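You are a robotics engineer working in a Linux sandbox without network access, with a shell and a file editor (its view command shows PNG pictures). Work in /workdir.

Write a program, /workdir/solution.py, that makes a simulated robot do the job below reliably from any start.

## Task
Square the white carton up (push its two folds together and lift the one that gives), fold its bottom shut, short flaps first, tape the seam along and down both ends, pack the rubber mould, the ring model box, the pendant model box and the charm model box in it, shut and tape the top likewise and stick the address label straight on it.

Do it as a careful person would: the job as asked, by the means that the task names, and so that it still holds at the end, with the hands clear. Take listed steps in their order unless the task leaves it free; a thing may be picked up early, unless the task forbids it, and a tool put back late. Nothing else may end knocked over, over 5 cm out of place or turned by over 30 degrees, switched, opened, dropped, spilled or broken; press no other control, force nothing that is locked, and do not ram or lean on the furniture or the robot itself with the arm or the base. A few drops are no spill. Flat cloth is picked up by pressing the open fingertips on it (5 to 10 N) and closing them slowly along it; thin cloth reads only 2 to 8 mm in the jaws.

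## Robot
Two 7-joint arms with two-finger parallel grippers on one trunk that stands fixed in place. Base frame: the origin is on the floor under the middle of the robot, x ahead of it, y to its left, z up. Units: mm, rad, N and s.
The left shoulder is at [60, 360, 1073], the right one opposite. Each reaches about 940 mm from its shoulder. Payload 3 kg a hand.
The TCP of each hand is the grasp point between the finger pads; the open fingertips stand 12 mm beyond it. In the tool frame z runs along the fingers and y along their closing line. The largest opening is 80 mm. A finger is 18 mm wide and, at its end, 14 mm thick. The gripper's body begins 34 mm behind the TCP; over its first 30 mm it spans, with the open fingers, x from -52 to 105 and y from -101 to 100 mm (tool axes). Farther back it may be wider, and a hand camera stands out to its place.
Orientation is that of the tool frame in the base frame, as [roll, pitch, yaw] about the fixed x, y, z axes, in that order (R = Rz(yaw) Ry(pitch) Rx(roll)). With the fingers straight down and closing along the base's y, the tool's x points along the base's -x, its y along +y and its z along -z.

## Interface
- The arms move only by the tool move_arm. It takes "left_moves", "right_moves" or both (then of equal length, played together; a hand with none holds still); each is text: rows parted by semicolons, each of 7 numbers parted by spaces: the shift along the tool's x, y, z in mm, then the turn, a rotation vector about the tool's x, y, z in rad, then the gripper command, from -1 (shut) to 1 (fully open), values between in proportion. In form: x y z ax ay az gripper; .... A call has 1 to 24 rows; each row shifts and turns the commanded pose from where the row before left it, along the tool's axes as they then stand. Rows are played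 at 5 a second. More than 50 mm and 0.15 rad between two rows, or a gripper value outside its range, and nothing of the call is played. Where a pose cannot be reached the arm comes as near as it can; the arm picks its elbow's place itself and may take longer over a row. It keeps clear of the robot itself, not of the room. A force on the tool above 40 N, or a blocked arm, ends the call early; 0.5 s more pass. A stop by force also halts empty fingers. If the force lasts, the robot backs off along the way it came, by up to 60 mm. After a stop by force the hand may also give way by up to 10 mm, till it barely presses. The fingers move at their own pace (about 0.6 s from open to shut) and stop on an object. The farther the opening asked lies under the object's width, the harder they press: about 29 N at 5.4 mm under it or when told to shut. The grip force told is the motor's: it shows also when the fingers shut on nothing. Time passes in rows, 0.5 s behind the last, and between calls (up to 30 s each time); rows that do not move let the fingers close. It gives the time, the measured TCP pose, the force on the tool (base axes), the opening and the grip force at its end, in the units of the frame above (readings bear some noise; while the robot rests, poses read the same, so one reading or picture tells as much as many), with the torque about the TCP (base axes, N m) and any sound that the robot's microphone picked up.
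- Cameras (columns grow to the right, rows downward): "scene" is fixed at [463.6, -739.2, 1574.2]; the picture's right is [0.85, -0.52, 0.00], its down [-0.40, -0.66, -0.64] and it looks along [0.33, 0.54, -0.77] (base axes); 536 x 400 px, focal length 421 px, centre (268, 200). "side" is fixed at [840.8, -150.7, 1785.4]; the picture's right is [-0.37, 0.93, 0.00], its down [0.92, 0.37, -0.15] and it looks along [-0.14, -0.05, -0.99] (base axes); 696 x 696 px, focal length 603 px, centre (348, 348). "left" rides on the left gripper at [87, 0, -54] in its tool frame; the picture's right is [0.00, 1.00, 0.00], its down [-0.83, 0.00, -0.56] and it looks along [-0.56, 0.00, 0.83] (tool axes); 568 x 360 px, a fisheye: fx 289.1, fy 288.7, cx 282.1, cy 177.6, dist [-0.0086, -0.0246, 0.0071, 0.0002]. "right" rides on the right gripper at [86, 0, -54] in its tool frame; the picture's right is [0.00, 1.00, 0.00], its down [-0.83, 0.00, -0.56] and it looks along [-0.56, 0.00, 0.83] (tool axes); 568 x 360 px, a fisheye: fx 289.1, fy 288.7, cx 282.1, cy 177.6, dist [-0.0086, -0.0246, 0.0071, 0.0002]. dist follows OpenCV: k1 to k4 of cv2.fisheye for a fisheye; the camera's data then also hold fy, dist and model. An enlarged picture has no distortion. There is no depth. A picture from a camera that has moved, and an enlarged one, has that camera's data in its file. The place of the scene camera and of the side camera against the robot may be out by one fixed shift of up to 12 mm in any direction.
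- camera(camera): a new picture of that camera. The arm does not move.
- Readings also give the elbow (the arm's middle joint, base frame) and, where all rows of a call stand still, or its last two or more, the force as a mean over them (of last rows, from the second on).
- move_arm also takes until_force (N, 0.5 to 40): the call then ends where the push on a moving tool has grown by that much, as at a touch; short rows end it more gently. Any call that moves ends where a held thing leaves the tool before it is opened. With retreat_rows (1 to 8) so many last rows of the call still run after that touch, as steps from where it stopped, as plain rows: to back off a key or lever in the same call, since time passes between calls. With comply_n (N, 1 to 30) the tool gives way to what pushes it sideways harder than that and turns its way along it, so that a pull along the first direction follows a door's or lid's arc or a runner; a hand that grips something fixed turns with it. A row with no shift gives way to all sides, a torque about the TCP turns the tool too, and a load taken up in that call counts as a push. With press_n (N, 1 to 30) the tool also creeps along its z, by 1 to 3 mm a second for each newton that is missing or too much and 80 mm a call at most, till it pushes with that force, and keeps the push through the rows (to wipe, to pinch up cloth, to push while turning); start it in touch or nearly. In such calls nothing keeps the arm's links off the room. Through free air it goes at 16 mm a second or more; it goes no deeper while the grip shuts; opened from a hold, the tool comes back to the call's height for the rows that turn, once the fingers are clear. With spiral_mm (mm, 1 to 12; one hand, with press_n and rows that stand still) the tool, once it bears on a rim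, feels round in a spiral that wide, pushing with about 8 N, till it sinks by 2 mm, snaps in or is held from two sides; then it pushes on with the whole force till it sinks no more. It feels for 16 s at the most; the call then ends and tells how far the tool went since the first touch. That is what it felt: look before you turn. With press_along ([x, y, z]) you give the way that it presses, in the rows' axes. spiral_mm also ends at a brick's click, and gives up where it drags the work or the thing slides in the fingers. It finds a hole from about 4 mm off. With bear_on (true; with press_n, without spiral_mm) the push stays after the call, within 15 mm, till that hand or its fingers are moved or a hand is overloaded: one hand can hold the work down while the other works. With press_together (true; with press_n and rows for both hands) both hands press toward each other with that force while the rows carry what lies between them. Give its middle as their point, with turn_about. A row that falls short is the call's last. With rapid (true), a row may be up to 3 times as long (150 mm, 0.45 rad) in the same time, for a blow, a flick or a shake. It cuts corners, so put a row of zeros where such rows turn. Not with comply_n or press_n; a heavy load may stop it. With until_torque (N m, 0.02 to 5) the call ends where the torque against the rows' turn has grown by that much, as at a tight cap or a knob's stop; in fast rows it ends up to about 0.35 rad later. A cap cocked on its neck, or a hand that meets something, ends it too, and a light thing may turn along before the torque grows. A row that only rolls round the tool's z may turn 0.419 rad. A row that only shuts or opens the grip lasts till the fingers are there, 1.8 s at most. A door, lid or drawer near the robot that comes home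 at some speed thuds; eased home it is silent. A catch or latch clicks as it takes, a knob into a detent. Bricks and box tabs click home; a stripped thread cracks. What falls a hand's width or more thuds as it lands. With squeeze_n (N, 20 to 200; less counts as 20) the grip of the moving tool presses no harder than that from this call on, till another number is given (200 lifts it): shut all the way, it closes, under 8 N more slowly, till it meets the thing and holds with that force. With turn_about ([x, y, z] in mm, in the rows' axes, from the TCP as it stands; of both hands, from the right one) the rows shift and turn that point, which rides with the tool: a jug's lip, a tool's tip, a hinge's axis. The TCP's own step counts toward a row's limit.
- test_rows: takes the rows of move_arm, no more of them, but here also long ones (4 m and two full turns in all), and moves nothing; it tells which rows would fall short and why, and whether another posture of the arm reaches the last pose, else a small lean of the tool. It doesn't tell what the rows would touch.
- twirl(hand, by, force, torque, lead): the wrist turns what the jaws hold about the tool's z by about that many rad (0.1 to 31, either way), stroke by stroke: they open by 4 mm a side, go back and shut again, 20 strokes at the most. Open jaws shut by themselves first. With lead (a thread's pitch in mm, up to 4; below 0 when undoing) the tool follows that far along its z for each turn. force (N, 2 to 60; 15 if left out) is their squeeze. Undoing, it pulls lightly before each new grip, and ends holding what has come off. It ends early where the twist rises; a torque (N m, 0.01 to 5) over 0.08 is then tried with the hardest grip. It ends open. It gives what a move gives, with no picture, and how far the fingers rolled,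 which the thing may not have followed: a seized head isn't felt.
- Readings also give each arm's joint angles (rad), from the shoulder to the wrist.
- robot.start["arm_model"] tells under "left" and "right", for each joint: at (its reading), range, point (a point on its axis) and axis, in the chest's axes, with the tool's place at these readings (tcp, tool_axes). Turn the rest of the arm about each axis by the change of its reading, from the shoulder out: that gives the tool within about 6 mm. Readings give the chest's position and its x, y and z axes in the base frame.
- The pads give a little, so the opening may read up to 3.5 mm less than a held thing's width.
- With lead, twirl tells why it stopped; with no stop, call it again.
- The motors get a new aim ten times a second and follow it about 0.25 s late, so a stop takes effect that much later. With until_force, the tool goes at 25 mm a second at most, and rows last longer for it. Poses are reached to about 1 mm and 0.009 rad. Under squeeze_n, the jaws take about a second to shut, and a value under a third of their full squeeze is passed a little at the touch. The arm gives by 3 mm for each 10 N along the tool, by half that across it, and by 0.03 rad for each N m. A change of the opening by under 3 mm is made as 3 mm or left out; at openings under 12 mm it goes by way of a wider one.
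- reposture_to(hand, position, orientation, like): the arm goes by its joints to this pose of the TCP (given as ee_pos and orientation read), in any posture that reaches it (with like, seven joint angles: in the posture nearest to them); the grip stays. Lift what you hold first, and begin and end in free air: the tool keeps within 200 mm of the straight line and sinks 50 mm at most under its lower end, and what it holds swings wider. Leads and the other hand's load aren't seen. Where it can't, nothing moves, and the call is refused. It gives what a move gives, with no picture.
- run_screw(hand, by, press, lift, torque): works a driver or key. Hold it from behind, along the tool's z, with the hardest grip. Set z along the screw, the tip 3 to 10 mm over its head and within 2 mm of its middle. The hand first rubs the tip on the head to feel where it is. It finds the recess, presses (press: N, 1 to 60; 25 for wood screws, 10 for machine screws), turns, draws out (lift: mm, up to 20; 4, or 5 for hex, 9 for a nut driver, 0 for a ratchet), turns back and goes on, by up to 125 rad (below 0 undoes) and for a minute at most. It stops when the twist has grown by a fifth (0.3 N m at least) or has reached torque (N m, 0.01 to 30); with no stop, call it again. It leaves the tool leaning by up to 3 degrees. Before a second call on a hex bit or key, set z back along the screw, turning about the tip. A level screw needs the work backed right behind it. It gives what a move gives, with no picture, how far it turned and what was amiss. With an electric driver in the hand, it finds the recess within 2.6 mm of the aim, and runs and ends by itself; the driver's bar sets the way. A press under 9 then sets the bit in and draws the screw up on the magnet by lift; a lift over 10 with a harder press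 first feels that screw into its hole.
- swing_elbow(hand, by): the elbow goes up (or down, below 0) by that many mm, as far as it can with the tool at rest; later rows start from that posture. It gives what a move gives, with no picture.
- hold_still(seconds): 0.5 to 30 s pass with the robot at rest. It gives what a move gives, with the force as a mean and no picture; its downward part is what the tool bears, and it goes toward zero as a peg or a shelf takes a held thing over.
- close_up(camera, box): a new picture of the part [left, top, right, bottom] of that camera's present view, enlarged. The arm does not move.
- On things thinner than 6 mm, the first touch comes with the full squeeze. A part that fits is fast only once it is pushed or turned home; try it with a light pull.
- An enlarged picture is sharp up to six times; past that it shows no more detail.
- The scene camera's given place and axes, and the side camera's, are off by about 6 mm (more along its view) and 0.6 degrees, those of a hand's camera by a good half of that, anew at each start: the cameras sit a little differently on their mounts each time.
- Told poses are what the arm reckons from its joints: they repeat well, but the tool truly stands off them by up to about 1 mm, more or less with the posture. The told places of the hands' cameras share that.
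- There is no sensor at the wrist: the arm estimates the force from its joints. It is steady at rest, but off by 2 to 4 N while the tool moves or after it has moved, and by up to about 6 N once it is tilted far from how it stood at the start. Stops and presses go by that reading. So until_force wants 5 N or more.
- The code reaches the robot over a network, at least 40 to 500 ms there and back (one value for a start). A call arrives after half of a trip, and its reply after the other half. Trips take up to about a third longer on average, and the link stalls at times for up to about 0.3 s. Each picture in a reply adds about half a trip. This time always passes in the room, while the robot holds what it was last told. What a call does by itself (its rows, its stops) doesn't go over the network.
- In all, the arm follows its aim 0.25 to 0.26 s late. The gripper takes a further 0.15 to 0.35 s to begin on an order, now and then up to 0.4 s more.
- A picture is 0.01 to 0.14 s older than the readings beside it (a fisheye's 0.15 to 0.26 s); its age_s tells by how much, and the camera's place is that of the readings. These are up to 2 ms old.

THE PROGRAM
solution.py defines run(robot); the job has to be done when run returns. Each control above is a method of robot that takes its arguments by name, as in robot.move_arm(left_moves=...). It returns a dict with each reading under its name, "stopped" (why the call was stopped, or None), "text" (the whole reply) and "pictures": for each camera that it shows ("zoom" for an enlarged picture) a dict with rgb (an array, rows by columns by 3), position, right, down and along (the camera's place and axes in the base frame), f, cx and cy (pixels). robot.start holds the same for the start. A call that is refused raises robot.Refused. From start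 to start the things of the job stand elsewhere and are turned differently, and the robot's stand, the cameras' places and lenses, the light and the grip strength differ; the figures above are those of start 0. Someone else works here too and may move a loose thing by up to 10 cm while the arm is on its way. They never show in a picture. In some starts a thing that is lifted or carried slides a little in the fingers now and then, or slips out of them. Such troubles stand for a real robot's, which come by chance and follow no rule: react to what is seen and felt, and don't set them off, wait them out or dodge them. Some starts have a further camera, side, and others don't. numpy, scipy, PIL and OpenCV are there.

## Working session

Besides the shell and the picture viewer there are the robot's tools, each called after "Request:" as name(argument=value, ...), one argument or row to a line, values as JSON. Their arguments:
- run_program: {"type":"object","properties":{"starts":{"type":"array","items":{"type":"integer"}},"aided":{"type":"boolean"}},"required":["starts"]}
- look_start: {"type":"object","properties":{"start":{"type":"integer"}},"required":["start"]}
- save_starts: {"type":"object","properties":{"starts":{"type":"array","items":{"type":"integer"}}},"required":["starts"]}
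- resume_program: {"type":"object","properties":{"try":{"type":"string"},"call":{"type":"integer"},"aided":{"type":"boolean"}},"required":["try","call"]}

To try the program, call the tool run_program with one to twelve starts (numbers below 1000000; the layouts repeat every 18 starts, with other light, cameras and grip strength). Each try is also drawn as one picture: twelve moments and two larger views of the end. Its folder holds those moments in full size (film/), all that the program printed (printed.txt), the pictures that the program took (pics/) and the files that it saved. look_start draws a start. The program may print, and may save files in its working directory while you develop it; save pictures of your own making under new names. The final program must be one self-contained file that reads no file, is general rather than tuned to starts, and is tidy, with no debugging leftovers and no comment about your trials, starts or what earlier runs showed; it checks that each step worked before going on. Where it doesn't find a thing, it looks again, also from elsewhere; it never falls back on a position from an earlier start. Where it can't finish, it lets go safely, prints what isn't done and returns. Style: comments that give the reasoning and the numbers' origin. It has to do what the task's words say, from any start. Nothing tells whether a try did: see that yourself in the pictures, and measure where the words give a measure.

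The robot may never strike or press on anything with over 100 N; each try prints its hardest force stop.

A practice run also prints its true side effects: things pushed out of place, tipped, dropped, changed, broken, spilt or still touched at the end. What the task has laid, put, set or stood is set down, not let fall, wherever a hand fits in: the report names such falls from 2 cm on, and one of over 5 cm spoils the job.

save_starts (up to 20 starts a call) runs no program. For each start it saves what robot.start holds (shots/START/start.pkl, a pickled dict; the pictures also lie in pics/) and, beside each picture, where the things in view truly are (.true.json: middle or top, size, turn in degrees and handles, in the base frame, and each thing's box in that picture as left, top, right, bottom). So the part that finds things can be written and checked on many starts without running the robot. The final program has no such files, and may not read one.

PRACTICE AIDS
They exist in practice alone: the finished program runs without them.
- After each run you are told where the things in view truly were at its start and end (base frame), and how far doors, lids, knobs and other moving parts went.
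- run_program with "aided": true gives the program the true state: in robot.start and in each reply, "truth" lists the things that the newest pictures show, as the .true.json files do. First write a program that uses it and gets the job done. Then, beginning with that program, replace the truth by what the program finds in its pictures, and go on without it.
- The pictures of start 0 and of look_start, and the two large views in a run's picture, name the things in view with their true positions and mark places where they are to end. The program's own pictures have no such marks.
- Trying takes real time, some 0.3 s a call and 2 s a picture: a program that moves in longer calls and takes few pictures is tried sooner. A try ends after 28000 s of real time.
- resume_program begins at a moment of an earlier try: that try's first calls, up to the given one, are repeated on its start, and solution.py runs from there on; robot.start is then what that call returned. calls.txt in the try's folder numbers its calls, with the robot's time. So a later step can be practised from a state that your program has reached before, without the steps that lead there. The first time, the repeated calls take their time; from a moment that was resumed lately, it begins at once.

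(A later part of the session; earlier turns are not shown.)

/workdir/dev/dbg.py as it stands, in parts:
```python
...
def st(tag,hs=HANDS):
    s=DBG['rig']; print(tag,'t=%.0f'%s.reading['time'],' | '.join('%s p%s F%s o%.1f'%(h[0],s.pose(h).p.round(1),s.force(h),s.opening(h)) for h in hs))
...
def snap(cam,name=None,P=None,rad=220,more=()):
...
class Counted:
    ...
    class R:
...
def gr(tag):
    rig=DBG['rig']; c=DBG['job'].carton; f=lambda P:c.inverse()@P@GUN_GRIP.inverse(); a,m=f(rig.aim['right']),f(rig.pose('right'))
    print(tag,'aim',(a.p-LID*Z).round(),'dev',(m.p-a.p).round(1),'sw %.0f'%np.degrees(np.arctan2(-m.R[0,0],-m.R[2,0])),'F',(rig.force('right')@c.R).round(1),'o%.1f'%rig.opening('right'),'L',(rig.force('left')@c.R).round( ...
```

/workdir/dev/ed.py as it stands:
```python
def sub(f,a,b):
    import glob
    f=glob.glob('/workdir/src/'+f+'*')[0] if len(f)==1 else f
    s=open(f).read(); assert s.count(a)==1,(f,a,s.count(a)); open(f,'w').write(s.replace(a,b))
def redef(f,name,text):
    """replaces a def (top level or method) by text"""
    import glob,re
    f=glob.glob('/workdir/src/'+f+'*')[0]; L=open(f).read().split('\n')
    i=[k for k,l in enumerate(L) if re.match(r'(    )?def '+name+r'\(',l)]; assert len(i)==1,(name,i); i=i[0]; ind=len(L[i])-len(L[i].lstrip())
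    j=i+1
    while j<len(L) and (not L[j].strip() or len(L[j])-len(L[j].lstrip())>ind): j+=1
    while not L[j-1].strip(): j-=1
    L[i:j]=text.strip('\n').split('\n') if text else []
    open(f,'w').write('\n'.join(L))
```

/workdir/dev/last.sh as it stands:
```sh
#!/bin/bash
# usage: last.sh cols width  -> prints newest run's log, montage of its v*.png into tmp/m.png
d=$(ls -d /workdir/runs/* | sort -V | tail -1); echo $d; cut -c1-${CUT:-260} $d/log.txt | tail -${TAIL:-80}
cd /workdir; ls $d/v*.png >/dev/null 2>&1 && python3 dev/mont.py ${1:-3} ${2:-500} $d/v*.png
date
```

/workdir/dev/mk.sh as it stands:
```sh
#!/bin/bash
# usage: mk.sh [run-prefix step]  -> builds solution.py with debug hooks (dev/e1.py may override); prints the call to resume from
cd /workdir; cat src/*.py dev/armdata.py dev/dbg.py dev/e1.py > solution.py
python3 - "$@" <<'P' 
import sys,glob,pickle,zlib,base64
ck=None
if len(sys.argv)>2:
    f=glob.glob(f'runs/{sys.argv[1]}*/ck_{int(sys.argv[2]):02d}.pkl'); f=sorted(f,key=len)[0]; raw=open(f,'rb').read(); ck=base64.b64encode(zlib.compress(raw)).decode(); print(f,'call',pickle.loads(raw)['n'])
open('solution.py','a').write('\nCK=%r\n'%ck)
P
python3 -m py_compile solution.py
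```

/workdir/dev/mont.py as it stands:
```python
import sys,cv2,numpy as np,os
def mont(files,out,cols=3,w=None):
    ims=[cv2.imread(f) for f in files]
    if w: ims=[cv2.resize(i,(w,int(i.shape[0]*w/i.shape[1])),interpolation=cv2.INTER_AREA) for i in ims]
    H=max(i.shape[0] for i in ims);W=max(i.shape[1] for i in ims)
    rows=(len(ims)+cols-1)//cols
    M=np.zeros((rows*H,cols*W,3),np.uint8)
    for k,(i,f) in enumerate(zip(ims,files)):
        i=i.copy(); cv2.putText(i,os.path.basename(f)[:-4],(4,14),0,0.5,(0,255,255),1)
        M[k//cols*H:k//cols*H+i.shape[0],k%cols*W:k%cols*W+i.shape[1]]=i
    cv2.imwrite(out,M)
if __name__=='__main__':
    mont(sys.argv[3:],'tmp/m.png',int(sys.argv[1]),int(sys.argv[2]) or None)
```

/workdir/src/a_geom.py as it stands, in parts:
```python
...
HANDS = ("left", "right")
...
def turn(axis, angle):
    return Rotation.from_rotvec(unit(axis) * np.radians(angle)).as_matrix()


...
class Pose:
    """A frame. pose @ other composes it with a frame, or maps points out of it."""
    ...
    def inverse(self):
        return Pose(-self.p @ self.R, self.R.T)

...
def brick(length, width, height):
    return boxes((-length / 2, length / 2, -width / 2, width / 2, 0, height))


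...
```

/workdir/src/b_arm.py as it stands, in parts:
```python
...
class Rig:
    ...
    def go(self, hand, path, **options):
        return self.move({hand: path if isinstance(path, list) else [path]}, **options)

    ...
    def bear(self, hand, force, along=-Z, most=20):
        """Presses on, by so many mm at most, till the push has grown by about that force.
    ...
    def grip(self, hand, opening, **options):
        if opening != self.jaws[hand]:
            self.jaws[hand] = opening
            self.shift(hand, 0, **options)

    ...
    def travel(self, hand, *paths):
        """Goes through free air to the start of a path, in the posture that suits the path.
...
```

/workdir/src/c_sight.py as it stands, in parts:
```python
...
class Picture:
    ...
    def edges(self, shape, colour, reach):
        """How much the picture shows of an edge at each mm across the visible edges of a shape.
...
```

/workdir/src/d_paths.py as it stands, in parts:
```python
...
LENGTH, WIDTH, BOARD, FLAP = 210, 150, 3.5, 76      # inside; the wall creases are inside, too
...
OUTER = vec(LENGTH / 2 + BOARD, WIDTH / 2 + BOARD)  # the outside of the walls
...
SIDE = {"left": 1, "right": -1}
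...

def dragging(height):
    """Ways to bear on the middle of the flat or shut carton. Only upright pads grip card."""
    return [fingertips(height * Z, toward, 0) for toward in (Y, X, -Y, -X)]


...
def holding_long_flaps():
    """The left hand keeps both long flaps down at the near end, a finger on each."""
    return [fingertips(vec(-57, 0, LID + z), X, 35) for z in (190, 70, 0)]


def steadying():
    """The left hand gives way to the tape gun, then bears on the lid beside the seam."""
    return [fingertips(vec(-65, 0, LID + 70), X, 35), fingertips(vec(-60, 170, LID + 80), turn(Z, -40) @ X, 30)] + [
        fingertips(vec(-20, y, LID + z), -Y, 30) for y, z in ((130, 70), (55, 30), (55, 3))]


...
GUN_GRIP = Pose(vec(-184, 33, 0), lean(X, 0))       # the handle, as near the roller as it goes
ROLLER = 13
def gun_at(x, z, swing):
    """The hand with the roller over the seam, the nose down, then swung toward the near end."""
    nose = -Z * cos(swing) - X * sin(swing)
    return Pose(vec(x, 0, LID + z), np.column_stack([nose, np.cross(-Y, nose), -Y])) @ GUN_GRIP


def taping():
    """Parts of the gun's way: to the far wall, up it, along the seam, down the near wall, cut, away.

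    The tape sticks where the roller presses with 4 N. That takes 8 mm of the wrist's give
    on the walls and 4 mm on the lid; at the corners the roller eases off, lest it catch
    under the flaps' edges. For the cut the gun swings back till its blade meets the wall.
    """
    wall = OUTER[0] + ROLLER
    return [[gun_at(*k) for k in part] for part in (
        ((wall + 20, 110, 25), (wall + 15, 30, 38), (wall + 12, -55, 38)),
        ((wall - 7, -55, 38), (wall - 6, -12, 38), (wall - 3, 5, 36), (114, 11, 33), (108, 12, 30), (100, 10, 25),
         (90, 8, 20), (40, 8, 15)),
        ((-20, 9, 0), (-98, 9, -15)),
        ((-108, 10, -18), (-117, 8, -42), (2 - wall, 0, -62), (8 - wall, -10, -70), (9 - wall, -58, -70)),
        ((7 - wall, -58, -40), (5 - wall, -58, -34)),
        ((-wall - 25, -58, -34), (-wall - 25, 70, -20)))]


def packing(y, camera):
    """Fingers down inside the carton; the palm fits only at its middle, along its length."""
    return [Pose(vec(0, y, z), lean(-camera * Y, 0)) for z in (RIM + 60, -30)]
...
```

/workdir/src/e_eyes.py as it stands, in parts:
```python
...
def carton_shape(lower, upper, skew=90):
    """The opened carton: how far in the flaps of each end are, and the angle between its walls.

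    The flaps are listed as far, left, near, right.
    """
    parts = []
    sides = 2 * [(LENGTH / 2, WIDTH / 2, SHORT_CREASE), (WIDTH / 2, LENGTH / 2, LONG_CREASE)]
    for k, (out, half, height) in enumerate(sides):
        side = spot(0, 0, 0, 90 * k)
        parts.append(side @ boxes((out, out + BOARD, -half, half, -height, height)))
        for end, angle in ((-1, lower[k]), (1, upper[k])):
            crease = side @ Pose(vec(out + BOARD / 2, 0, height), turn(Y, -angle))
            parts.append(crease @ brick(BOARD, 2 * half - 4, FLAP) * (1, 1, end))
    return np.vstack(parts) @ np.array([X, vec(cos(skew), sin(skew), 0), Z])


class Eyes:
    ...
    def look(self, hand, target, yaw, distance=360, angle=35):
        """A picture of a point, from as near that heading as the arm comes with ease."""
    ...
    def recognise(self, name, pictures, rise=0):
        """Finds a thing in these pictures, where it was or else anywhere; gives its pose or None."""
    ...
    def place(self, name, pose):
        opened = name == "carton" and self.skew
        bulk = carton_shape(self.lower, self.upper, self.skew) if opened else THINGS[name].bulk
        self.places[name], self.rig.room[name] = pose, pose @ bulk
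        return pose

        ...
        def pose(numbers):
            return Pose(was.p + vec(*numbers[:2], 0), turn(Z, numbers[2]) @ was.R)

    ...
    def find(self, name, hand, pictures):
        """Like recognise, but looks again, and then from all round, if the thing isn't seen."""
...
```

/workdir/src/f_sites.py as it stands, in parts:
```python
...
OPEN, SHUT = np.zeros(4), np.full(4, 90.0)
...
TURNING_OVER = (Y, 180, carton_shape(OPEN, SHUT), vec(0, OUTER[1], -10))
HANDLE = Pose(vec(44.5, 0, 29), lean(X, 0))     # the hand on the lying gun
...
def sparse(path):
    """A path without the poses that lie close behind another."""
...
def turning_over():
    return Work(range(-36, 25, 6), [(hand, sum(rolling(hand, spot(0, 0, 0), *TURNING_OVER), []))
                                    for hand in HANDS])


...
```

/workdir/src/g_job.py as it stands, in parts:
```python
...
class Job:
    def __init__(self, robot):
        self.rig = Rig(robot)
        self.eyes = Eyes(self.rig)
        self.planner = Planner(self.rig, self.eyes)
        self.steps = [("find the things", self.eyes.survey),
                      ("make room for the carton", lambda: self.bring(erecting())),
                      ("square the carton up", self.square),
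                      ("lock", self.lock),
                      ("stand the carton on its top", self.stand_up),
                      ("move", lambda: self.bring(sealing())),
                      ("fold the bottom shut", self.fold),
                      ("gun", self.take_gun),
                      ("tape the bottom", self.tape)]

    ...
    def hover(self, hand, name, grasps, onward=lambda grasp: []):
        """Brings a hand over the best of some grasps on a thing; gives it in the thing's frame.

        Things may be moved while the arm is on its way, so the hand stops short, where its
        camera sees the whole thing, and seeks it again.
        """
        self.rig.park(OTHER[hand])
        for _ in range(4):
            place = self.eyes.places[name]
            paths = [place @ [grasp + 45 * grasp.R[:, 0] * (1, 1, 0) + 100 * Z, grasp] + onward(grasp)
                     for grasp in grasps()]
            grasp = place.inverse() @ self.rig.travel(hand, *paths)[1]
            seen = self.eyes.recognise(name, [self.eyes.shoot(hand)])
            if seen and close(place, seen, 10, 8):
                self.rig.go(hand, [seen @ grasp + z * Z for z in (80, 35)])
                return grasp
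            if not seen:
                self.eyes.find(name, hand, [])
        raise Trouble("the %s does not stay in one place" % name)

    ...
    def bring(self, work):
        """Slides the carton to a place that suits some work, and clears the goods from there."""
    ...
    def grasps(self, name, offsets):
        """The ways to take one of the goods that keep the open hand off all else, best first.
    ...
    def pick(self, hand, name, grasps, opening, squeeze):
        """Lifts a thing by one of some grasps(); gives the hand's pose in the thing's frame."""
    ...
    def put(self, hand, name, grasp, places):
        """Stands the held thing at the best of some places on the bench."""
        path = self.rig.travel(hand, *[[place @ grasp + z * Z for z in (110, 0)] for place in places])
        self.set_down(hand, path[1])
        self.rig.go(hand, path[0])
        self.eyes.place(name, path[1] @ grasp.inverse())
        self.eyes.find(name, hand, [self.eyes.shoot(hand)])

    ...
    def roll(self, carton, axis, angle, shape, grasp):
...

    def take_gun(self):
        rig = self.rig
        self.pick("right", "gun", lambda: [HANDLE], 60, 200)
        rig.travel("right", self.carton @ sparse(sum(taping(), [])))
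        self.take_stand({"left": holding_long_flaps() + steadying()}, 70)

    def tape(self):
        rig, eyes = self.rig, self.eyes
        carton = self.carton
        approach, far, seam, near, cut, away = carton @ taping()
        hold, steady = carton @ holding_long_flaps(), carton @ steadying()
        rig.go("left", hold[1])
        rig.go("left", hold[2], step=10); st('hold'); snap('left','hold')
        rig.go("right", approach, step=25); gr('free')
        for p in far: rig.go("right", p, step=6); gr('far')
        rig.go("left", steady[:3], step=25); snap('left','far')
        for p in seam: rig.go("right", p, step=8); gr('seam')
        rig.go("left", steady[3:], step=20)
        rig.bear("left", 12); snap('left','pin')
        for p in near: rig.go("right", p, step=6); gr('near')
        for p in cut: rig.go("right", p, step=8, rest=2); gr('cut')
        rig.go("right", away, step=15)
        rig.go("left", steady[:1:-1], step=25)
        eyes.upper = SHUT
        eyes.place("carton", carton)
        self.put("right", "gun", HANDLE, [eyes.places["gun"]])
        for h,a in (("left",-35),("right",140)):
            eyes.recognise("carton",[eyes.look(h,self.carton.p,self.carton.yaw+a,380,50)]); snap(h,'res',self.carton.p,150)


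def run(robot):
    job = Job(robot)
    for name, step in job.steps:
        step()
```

View /workdir/tmp/m.png

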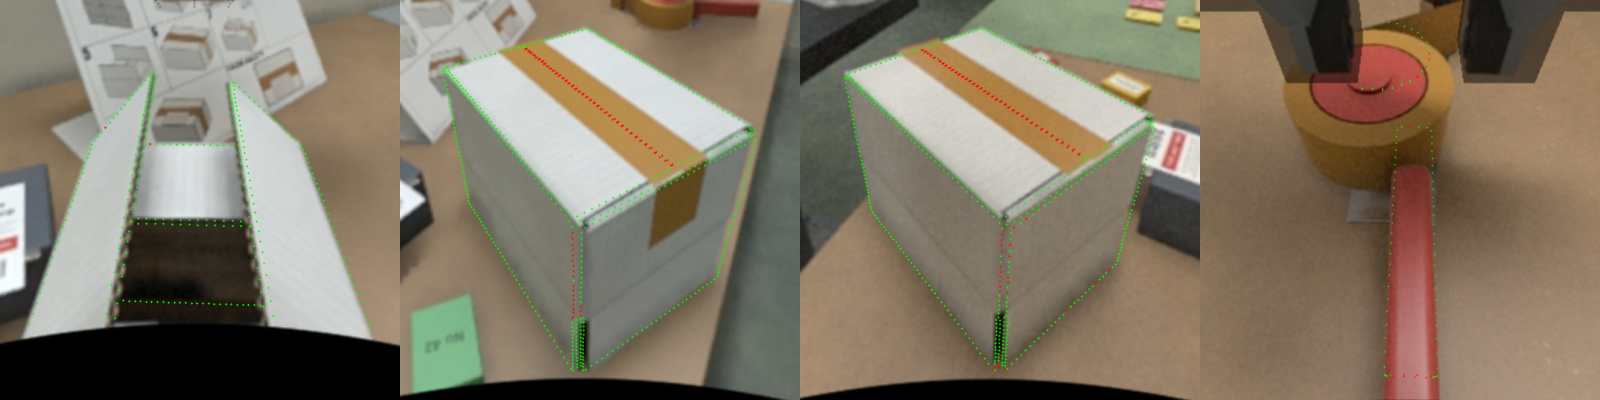

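```bash
cd /workdir && python3 - <<'P'
exec(open('dev/ed.py').read())
sub('e','brick(BOARD, 2 * half - 4, FLAP)','brick(BOARD, 2 * half - 4, FLAP + (angle == 90))')
sub('e','''    The flaps are listed as far, left, near, right.
''','''    The flaps are listed as far, left, near, right. Shut ones join, as tape hides their seam.
''')
sub('d','for z in (190, 70, 0)]','for z in (150, 70, -5)]')
sub('d','''def dragging(height):''','''def before(grasp):
    """Short of a grasp, where the hand's camera sees the whole thing."""
    return grasp + 45 * grasp.R[:, 0] * (1, 1, 0) + 100 * Z


def dragging(height):''')
redef('d','taping','''
def taping():
    """The gun's way in parts: onto the far wall, up it, onto the lid, along the seam in two
    stretches, onto the near wall, down it, the cut, and away.

    At the corners the roller eases off, lest it catch under the flaps' edges. For the cut
    the gun swings back till its blade meets the wall.
    """
    wall = OUTER[0] + ROLLER
    return [[gun_at(*k) for k in part] for part in (
        ((wall + 20, 110, 25), (wall + 15, 30, 38), (wall + 12, -55, 38), (wall - 3, -55, 38)),
        ((wall - 3, -8, 38), (wall + 3, 4, 36)),
        ((114, 10, 33), (108, 11, 30), (100, 9, 25), (90, 7, 20)),
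        ((40, 7, 15),),
        ((-20, 8, 0), (-100, 8, -15)),
        ((-108, 10, -18), (-116, 7, -42), (3 - wall, 0, -62), (6 - wall, -8, -70)),
        ((7 - wall, -58, -70),),
        ((4 - wall, -58, -40), (1 - wall, -58, -35)),
        ((-wall - 25, -58, -35), (-wall - 25, 70, -20)))]
''')
sub('g','[place @ [grasp + 45 * grasp.R[:, 0] * (1, 1, 0) + 100 * Z, grasp] + onward(grasp)\n                     for grasp in grasps()]','[place @ [before(grasp), grasp] + onward(grasp) for grasp in grasps()]')
sub('g','''        self.rig.go(hand, path[0])
        self.eyes.place(name''','''        self.rig.shift(hand, 60 * Z)
        self.rig.jaws[hand] = 80
        self.rig.go(hand, before(path[1]))
        self.eyes.place(name''')
redef('g','take_gun','''
    def take_gun(self):
        rig, eyes = self.rig, self.eyes
        self.pick("right", "gun", lambda: [HANDLE], 60, 200)
        rig.travel("right", self.carton @ sparse(sum(taping(), [])))
        eyes.find("carton", "left", [eyes.look("left", self.carton.p + 60 * Z, self.carton.yaw - 50, 400, 55)])

    def press_roller(self, along, give):
        """Shifts the gun till the wrist gives by so many mm at the roller; gives that shift.

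        The tape sticks from 4 N on, which is within the force reading's error. The give tells
        it better: a newton is 1 mm on the walls and 0.4 mm on the lid.
        """
        rig, shift = self.rig, 0
        for _ in range(6):
            aim, at = (pose @ GUN_GRIP.inverse().p for pose in (rig.aim["right"], rig.pose("right")))
            missing = give - (aim - at) @ along
            if abs(missing) < 1:
                break
            rig.shift("right", missing * along, step=3); gr('  press')
            shift += missing
        return shift * along
''')
redef('g','tape','''
    def tape(self):
        rig, eyes = self.rig, self.eyes
        carton, ahead = self.carton, self.carton.R[:, 0]
        parts = iter(carton @ taping())
        hold, steady = carton @ holding_long_flaps(), carton @ steadying()

        def draw(shift=0, step=7):
            rig.go("right", [pose + shift for pose in next(parts)], step=step); gr('draw')

        rig.grip("left", 70)
        rig.travel("left", sparse(hold + steady))
        rig.go("left", hold[1:], step=12); st('hold'); snap('left')
        draw(step=20)
        draw(self.press_roller(-ahead, 6.5))
        draw()
        down = self.press_roller(-Z, 4.5)
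        draw(down)
        rig.go("left", steady[:3], step=25)
        draw(down)
        rig.go("left", steady[3:], step=20)
        rig.bear("left", 14)
        draw(down)
        inward = self.press_roller(ahead, 6.5)
        draw(down + inward)
        draw(down + inward)
        draw(step=15)
        rig.go("left", steady[:1:-1], step=25)
        eyes.upper = SHUT
        eyes.place("carton", carton)
        self.put("right", "gun", HANDLE, [eyes.places["gun"]])
        for h,a in (("left",-35),("right",140)):
            eyes.recognise("carton",[eyes.look(h,self.carton.p,self.carton.yaw+a,380,50)]); snap(h,'res',self.carton.p,150)

    def turn_over(self):
        eyes = self.eyes
        carton = self.roll(self.carton, *TURNING_OVER)
        eyes.lower, eyes.upper, eyes.skew = SHUT, OPEN, 90
        eyes.place("carton", carton @ Pose(0 * Z, turn(Y, 180)))
        eyes.find("carton", "left", [eyes.look(hand, self.carton.p, -SIDE[hand] * 50) for hand in HANDS])
''')
sub('g','''("tape the bottom", self.tape)]''','''("tape the bottom", self.tape),
                      ("move", lambda: self.bring(turning_over())),
                      ("turn the carton over", self.turn_over)]''')
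P
dev/mk.sh 066 7
```

```text
runs/066_start0/ck_07.pkl call 258
```

Request:
resume_program(
  try="066_start0",
  call=258,
  aided=true,
)

```text
start 0: the program ran to its end; ended at 576 s after 126 calls; force stops 0; side effects: none; picture: runs/071_start0/film.png
truly, at the start (base frame, mm): white carton middle [691.0, -287.0, 742.0], turned -70.0 degrees; rubber mould middle [670.0, 6.0, 750.0], turned 47.0 degrees; white carton inside top [652.0, -302.0, 818.0], turned -70.0 degrees; ring model box middle [591.0, -114.0, 758.0], turned 56.0 degrees; pendant model box middle [572.0, 30.0, 755.0], turned -119.0 degrees; charm model box middle [727.0, 161.0, 755.0], turned -25.0 degrees; address label middle [805.0, -32.0, 815.0], turned -98.0 degrees; white carton left bottom flap middle [604.0, -287.0, 748.0], turned to 0.0 degrees (shut 90.0, open 0.0); white carton front bottom flap middle [610.0, -317.0, 742.0], turned to 0.0 degrees (shut 90.0, open 0.0); white carton left wall middle [681.0, -259.0, 748.0], turned to 2.0 degrees (shut 90.0, open 0.0); white carton back bottom flap middle [662.0, -458.0, 751.0], turned to 0.0 degrees (shut 90.0, open 0.0); label feeder middle [831.0, -36.0, 777.0], turned -98.0 degrees; white carton left top flap middle [758.0, -230.0, 748.0], turned to 0.0 degrees (shut 90.0, open 0.0); white carton back wall middle [743.0, -428.0, 751.0], turned to 178.0 degrees (shut 90.0, open 0.0); white carton front top flap middle [772.0, -257.0, 742.0], turned to 0.0 degrees (shut 90.0, open 0.0); covering rubber slab middle [725.0, 500.0, 745.0], turned -90.0 degrees
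truly, at the end (base frame, mm): white carton middle [601.0, -374.0, 790.0], turned 174.0 degrees; rubber mould middle [670.0, 6.0, 750.0], turned 47.0 degrees; white carton inside top [610.0, -298.0, 748.0], turned 174.0 degrees; ring model box middle [582.0, 171.0, 758.0], turned 57.0 degrees; pendant model box middle [572.0, 30.0, 755.0], turned -119.0 degrees; charm model box middle [727.0, 161.0, 755.0], turned -25.0 degrees; address label middle [805.0, -32.0, 815.0], turned -98.0 degrees; white carton front top flap middle [601.0, -374.0, 876.0], turned to 0.5 degrees (shut 90.0, open 0.0); white carton back top flap middle [616.0, -221.0, 876.0], turned to -0.3 degrees (shut 90.0, open 0.0); white carton right top flap middle [502.0, -286.0, 872.0], turned to 0.0 degrees (shut 90.0, open 0.0); white carton right wall middle [502.0, -286.0, 790.0], turned to 89.1 degrees (shut 90.0, open 0.0); white carton left top flap middle [715.0, -309.0, 872.0], turned to 0.0 degrees (shut 90.0, open 0.0); white carton back wall middle [616.0, -221.0, 790.0], turned to 90.9 degrees (shut 90.0, open 0.0); white carton right bottom flap middle [540.0, -290.0, 746.0], turned to 90.0 degrees (shut 90.0, open 0.0); white carton front bottom flap middle [606.0, -336.0, 742.0], turned to 90.3 degrees (shut 90.0, open 0.0); white carton back bottom flap middle [612.0, -259.0, 742.0], turned to 90.3 degrees (shut 90.0, open 0.0)
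truly, parts that move: white carton left bottom flap turns from 90 (shut) to 0 (open) degrees: 0 at the start, 0 to 90 on the way, 90 at the end; white carton front bottom flap turns from 90 (shut) to 0 (open) degrees: 0 at the start, 0 to 90.3 on the way, 90.3 at the end; white carton left wall turns from 90 (shut) to 0 (open) degrees: 2 at the start, 2 to 89.2 on the way, 89.1 at the end; white carton back bottom flap turns from 90 (shut) to 0 (open) degrees: 0 at the start, 0 to 90.3 on the way, 90.3 at the end; white carton left top flap turns from 90 (shut) to 0 (open) degrees: 0 at the start, 0 to 0 on the way, 0 at the end; white carton back wall turns from 90 (shut) to 0 (open) degrees: 178 at the start, 90.8 to 178 on the way, 90.9 at the end; white carton front top flap turns from 90 (shut) to 0 (open) degrees: 0 at the start, -0.1 to 8 on the way, 0.5 at the end; white carton right bottom flap turns from 90 (shut) to 0 (open) degrees: 87 at the start, 87 to 90 on the way, 90 at the end
```

```bash
cd /workdir && CUT=200 dev/last.sh 3 400
```

```text
/workdir/runs/071_start0
== 7 gun #258 t=373
  see gun #266 [ 608.8 -758.1  739.5] 19.1 moved 2.8 1.0 q80/1 
  see carton #279 [ 627.  -147.6  863.5] -28.1 moved 2.5 0.1 q89/1 sk89.5 [88. 33. 86. 46.] TRUE [ 627.  -145.2  864. ] y-28.0 sk[88.9] Kb39 fb45 lb88 rb87 
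== 8 tape the bottom #279 t=404
hold t=414 l p[ 569.7 -119.1  929.6] F[ 1.8 -0.8 12.3] o68.6 | r p[ 845.3 -262.2 1176. ] F[ 4.1  4.3 -4.4] o22.0
  T  carton [590, -213, 864] y-28.0 t90 Kbf=89 fbf=88 lbf=90 lw=89.2 rbf=90
draw aim [118.  -0. -55.] dev [-0.7  1.4 -0.9] sw 38 F [ 4.9  5.5 -4.3] o22.0 L [ 2.  0. 11.]
  press aim [111.  -0. -55.] dev [ 2.6  1.2 -2. ] sw 37 F [ 9.5  6.1 -4.6] o22.4 L [-1.  1. 12.]
  press aim [107.  -0. -55.] dev [ 3.3  1.3 -2.3] sw 37 F [10.4  7.4 -4.5] o22.8 L [-2.  1. 12.]
  press aim [104.  -0. -55.] dev [ 3.1  0.8 -2.9] sw 37 F [11.8  7.4 -4.8] o23.3 L [-2.  1. 12.]
  press aim [101.  -0. -55.] dev [ 4.   0.4 -2.6] sw 37 F [12.3  7.1 -3.1] o23.8 L [-2.  1. 12.]
  press aim [ 98.  -0. -55.] dev [ 3.8  0.4 -2.1] sw 37 F [12.1  6.5 -4. ] o24.1 L [-2.  2. 11.]
  press aim [ 96.  -0. -55.] dev [ 3.9  0.3 -3.3] sw 37 F [12.1  7.  -3.6] o24.5 L [-3.  2. 12.]
   heard rip
draw aim [102.  -0.   4.] dev [-2.4  1.2  1.1] sw 36 F [ 3.8  5.6 -3.7] o24.5 L [-2.  2. 12.]
   heard rip, rip
draw aim [90. -0.  7.] dev [-6.5  0.4  6.3] sw 22 F [2.1 6.8 3.2] o22.0 L [-1.  1. 10.]
  press aim [90. -0.  9.] dev [-6.9  0.4  4.7] sw 22 F [1.  6.6 1. ] o22.0 L [-1.  0. 11.]
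   heard rip
draw aim [40. -0.  9.] dev [-5.2  0.3  4.8] sw 16 F [5.  6.3 4.7] o22.0 L [-1.  1. 10.]
   heard rip, rip, rip, rip
   heard rip
draw aim [-100.   -0.   10.] dev [-0.6  0.4  4.5] sw -15 F [4.2 6.8 4.6] o21.8 L [ 0. -1. -1.]
draw aim [-116.   -0.   -6.] dev [-3.3  2.3 11.1] sw -71 F [-6.6  6.4  7.3] o22.0 L [ 4. -1. 12.]
  press aim [-112.    0.   -6.] dev [-4.8  2.5 10.7] sw -71 F [-11.4   4.9   8.5] o22.1 L [ 7.  1. 11.]
  press aim [-111.    0.   -6.] dev [-4.1  2.7 10.6] sw -71 F [-11.    5.9   7.6] o22.1 L [ 8.  1. 12.]
  press aim [-108.   -0.   -6.] dev [-3.4  2.4 10.6] sw -71 F [-12.5   5.1   8. ] o22.2 L [ 7.  2. 13.]
  press aim [-105.   -0.   -6.] dev [-3.8  2.7 10.6] sw -71 F [-10.2   5.5   6.6] o22.2 L [ 9.  2. 11.]
  press aim [-102.   -0.   -6.] dev [-4.3  2.1 10.6] sw -71 F [-11.3   5.5   7.5] o22.2 L [ 8.  3. 11.]
  press aim [-100.   -0.   -6.] dev [-5.8  2.4 10.5] sw -71 F [-14.7   4.5   8.6] o22.2 L [ 8.  3. 11.]
draw aim [-99.   0. -56.] dev [-3.6  3.3 12.8] sw -72 F [-13.5   6.5   5.1] o28.1 L [10. -0. 10.]
   heard rip, rip
draw aim [-105.    0.  -56.] dev [12.9  2.1 17.8] sw -40 F [-1.5  7.4 15.7] o31.6 L [ 9.  0. 10.]
   heard rip
draw aim [-147.   -0.   70.] dev [-0.  -0.6  3.3] sw -20 F [ 3.2  4.9 -3.8] o22.3 L [ 4.  1. 11.]
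   heard snap
  see gun #325 [ 611.5 -755.9  739.5] 18.9 moved 3.5 0.2 q80/1 
  see carton #329 [ 654.8 -136.8  863.5] -12.2 moved 29.8 15.9 q92/1 sk89.9 [90. 90. 90. 90.] TRUE [ 654. -136.  864.] y-12.0 sk[89.1] Kb90 fb90 lb90 rb90 
  T v01_res carton [637, -211, 864] y-12.0 t90 Kbf=90 fbf=90 lbf=90 lw=89.1 rbf=90
  see carton #335 [ 652.  -135.6  863.5] -12.2 moved 3.0 0.0 q91/1 sk89.3 [90. 90. 90. 90.] TRUE [ 654.2 -136.   864. ] y-12.0 sk[89.1] Kb90 Kt-2 fb90 lb90 rb90 
  T v02_res carton [637, -211, 864] y-12.0 t90 Kbf=90 Ktf=-2 fbf=90 lbf=90 lw=89.1 rbf=90
== 9 move #337 t=499
  site [ 610. -300.  863.] -6  [0.25 0.25 0.06] 11s
   hop left True d0.58 err 0.01 11.9s [-1.41  0.87  2.02  2.24 -0.62  1.27  0.28]
  see carton #344 [ 653.5 -135.2  863.5] -12.2 moved 1.5 0.1 q95/1 sk88.2 [90. 90. 90. 90.] TRUE [ 654.2 -136.   864. ] y-12.0 sk[89.1] Kb90 fb90 lb90 rb90 
  see carton #352 [ 609.2 -298.1  863.5] -5.9 moved 2.1 0.1 q95/1 sk88.9 [90. 90. 90. 90.] TRUE [ 611.  -299.2  864. ] y-6.0 sk[89.1] Kb90 Kt-1 fb90 lb90 rb90 
== 10 turn the carton over #352 t=530
roll t=549 l p[ 621.6 -207.3  855.2] F[ 0.5  9.8 -0.4] o39.1 | r p[ 600.4 -388.9  855.2] F[ 5.5 -9.2 -2.6] o40.2
  T v03_roll carton [603, -375, 864] y-6.0 t90 Kbf=90 fbf=90 lbf=90 lw=89.1 rbf=90
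roll t=558 l p[ 620.5 -207.3  801.4] F[-0.6 11.1 -1. ] o39.2 | r p[ 599.6 -389.1  801.9] F[ 7.1 -6.4 -1.4] o40.1
  T v04_roll carton [602, -375, 791] y173.0 t90 Kbf=90 fbf=90 lbf=90 lw=89.1 rbf=90
roll t=562 l p[ 623.2 -162.5  930.3] F[-0.8 -0.4 -1.5] o39.0 | r p[ 594.1 -433.1  930.8] F[ 5.4  4.1 -1. ] o40.0
  T v05_roll carton [601, -374, 790] y174.0 t90 Kbf=90 fbf=90 lw=89.1
  see carton #384 [ 607.4 -296.8  789.2] -6.6 moved 2.3 0.7 q93/1 sk91.0 [-0.  1.  0.  1.] TRUE [ 608.5 -297.5  790. ] y174.0 sk[89.1] Kb90 fb90 rb90 
DONE #384 t=576
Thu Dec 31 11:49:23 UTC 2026
```

```bash
cd /workdir && wc -l src/*.py dev/*
```

```text
   172 src/a_geom.py
   290 src/b_arm.py
   262 src/c_sight.py
   209 src/d_paths.py
   236 src/e_eyes.py
   119 src/f_sites.py
   318 src/g_job.py
     1 dev/armdata.py
    56 dev/base0.py
   113 dev/base1.py
   253 dev/base2.py
   129 dev/dbg.py
     8 dev/e0.py
     1 dev/e1.py
    14 dev/ed.py
    16 dev/kin.py
     5 dev/last.sh
    11 dev/mk.sh
    13 dev/mont.py
    76 dev/off.py
  2302 total
```

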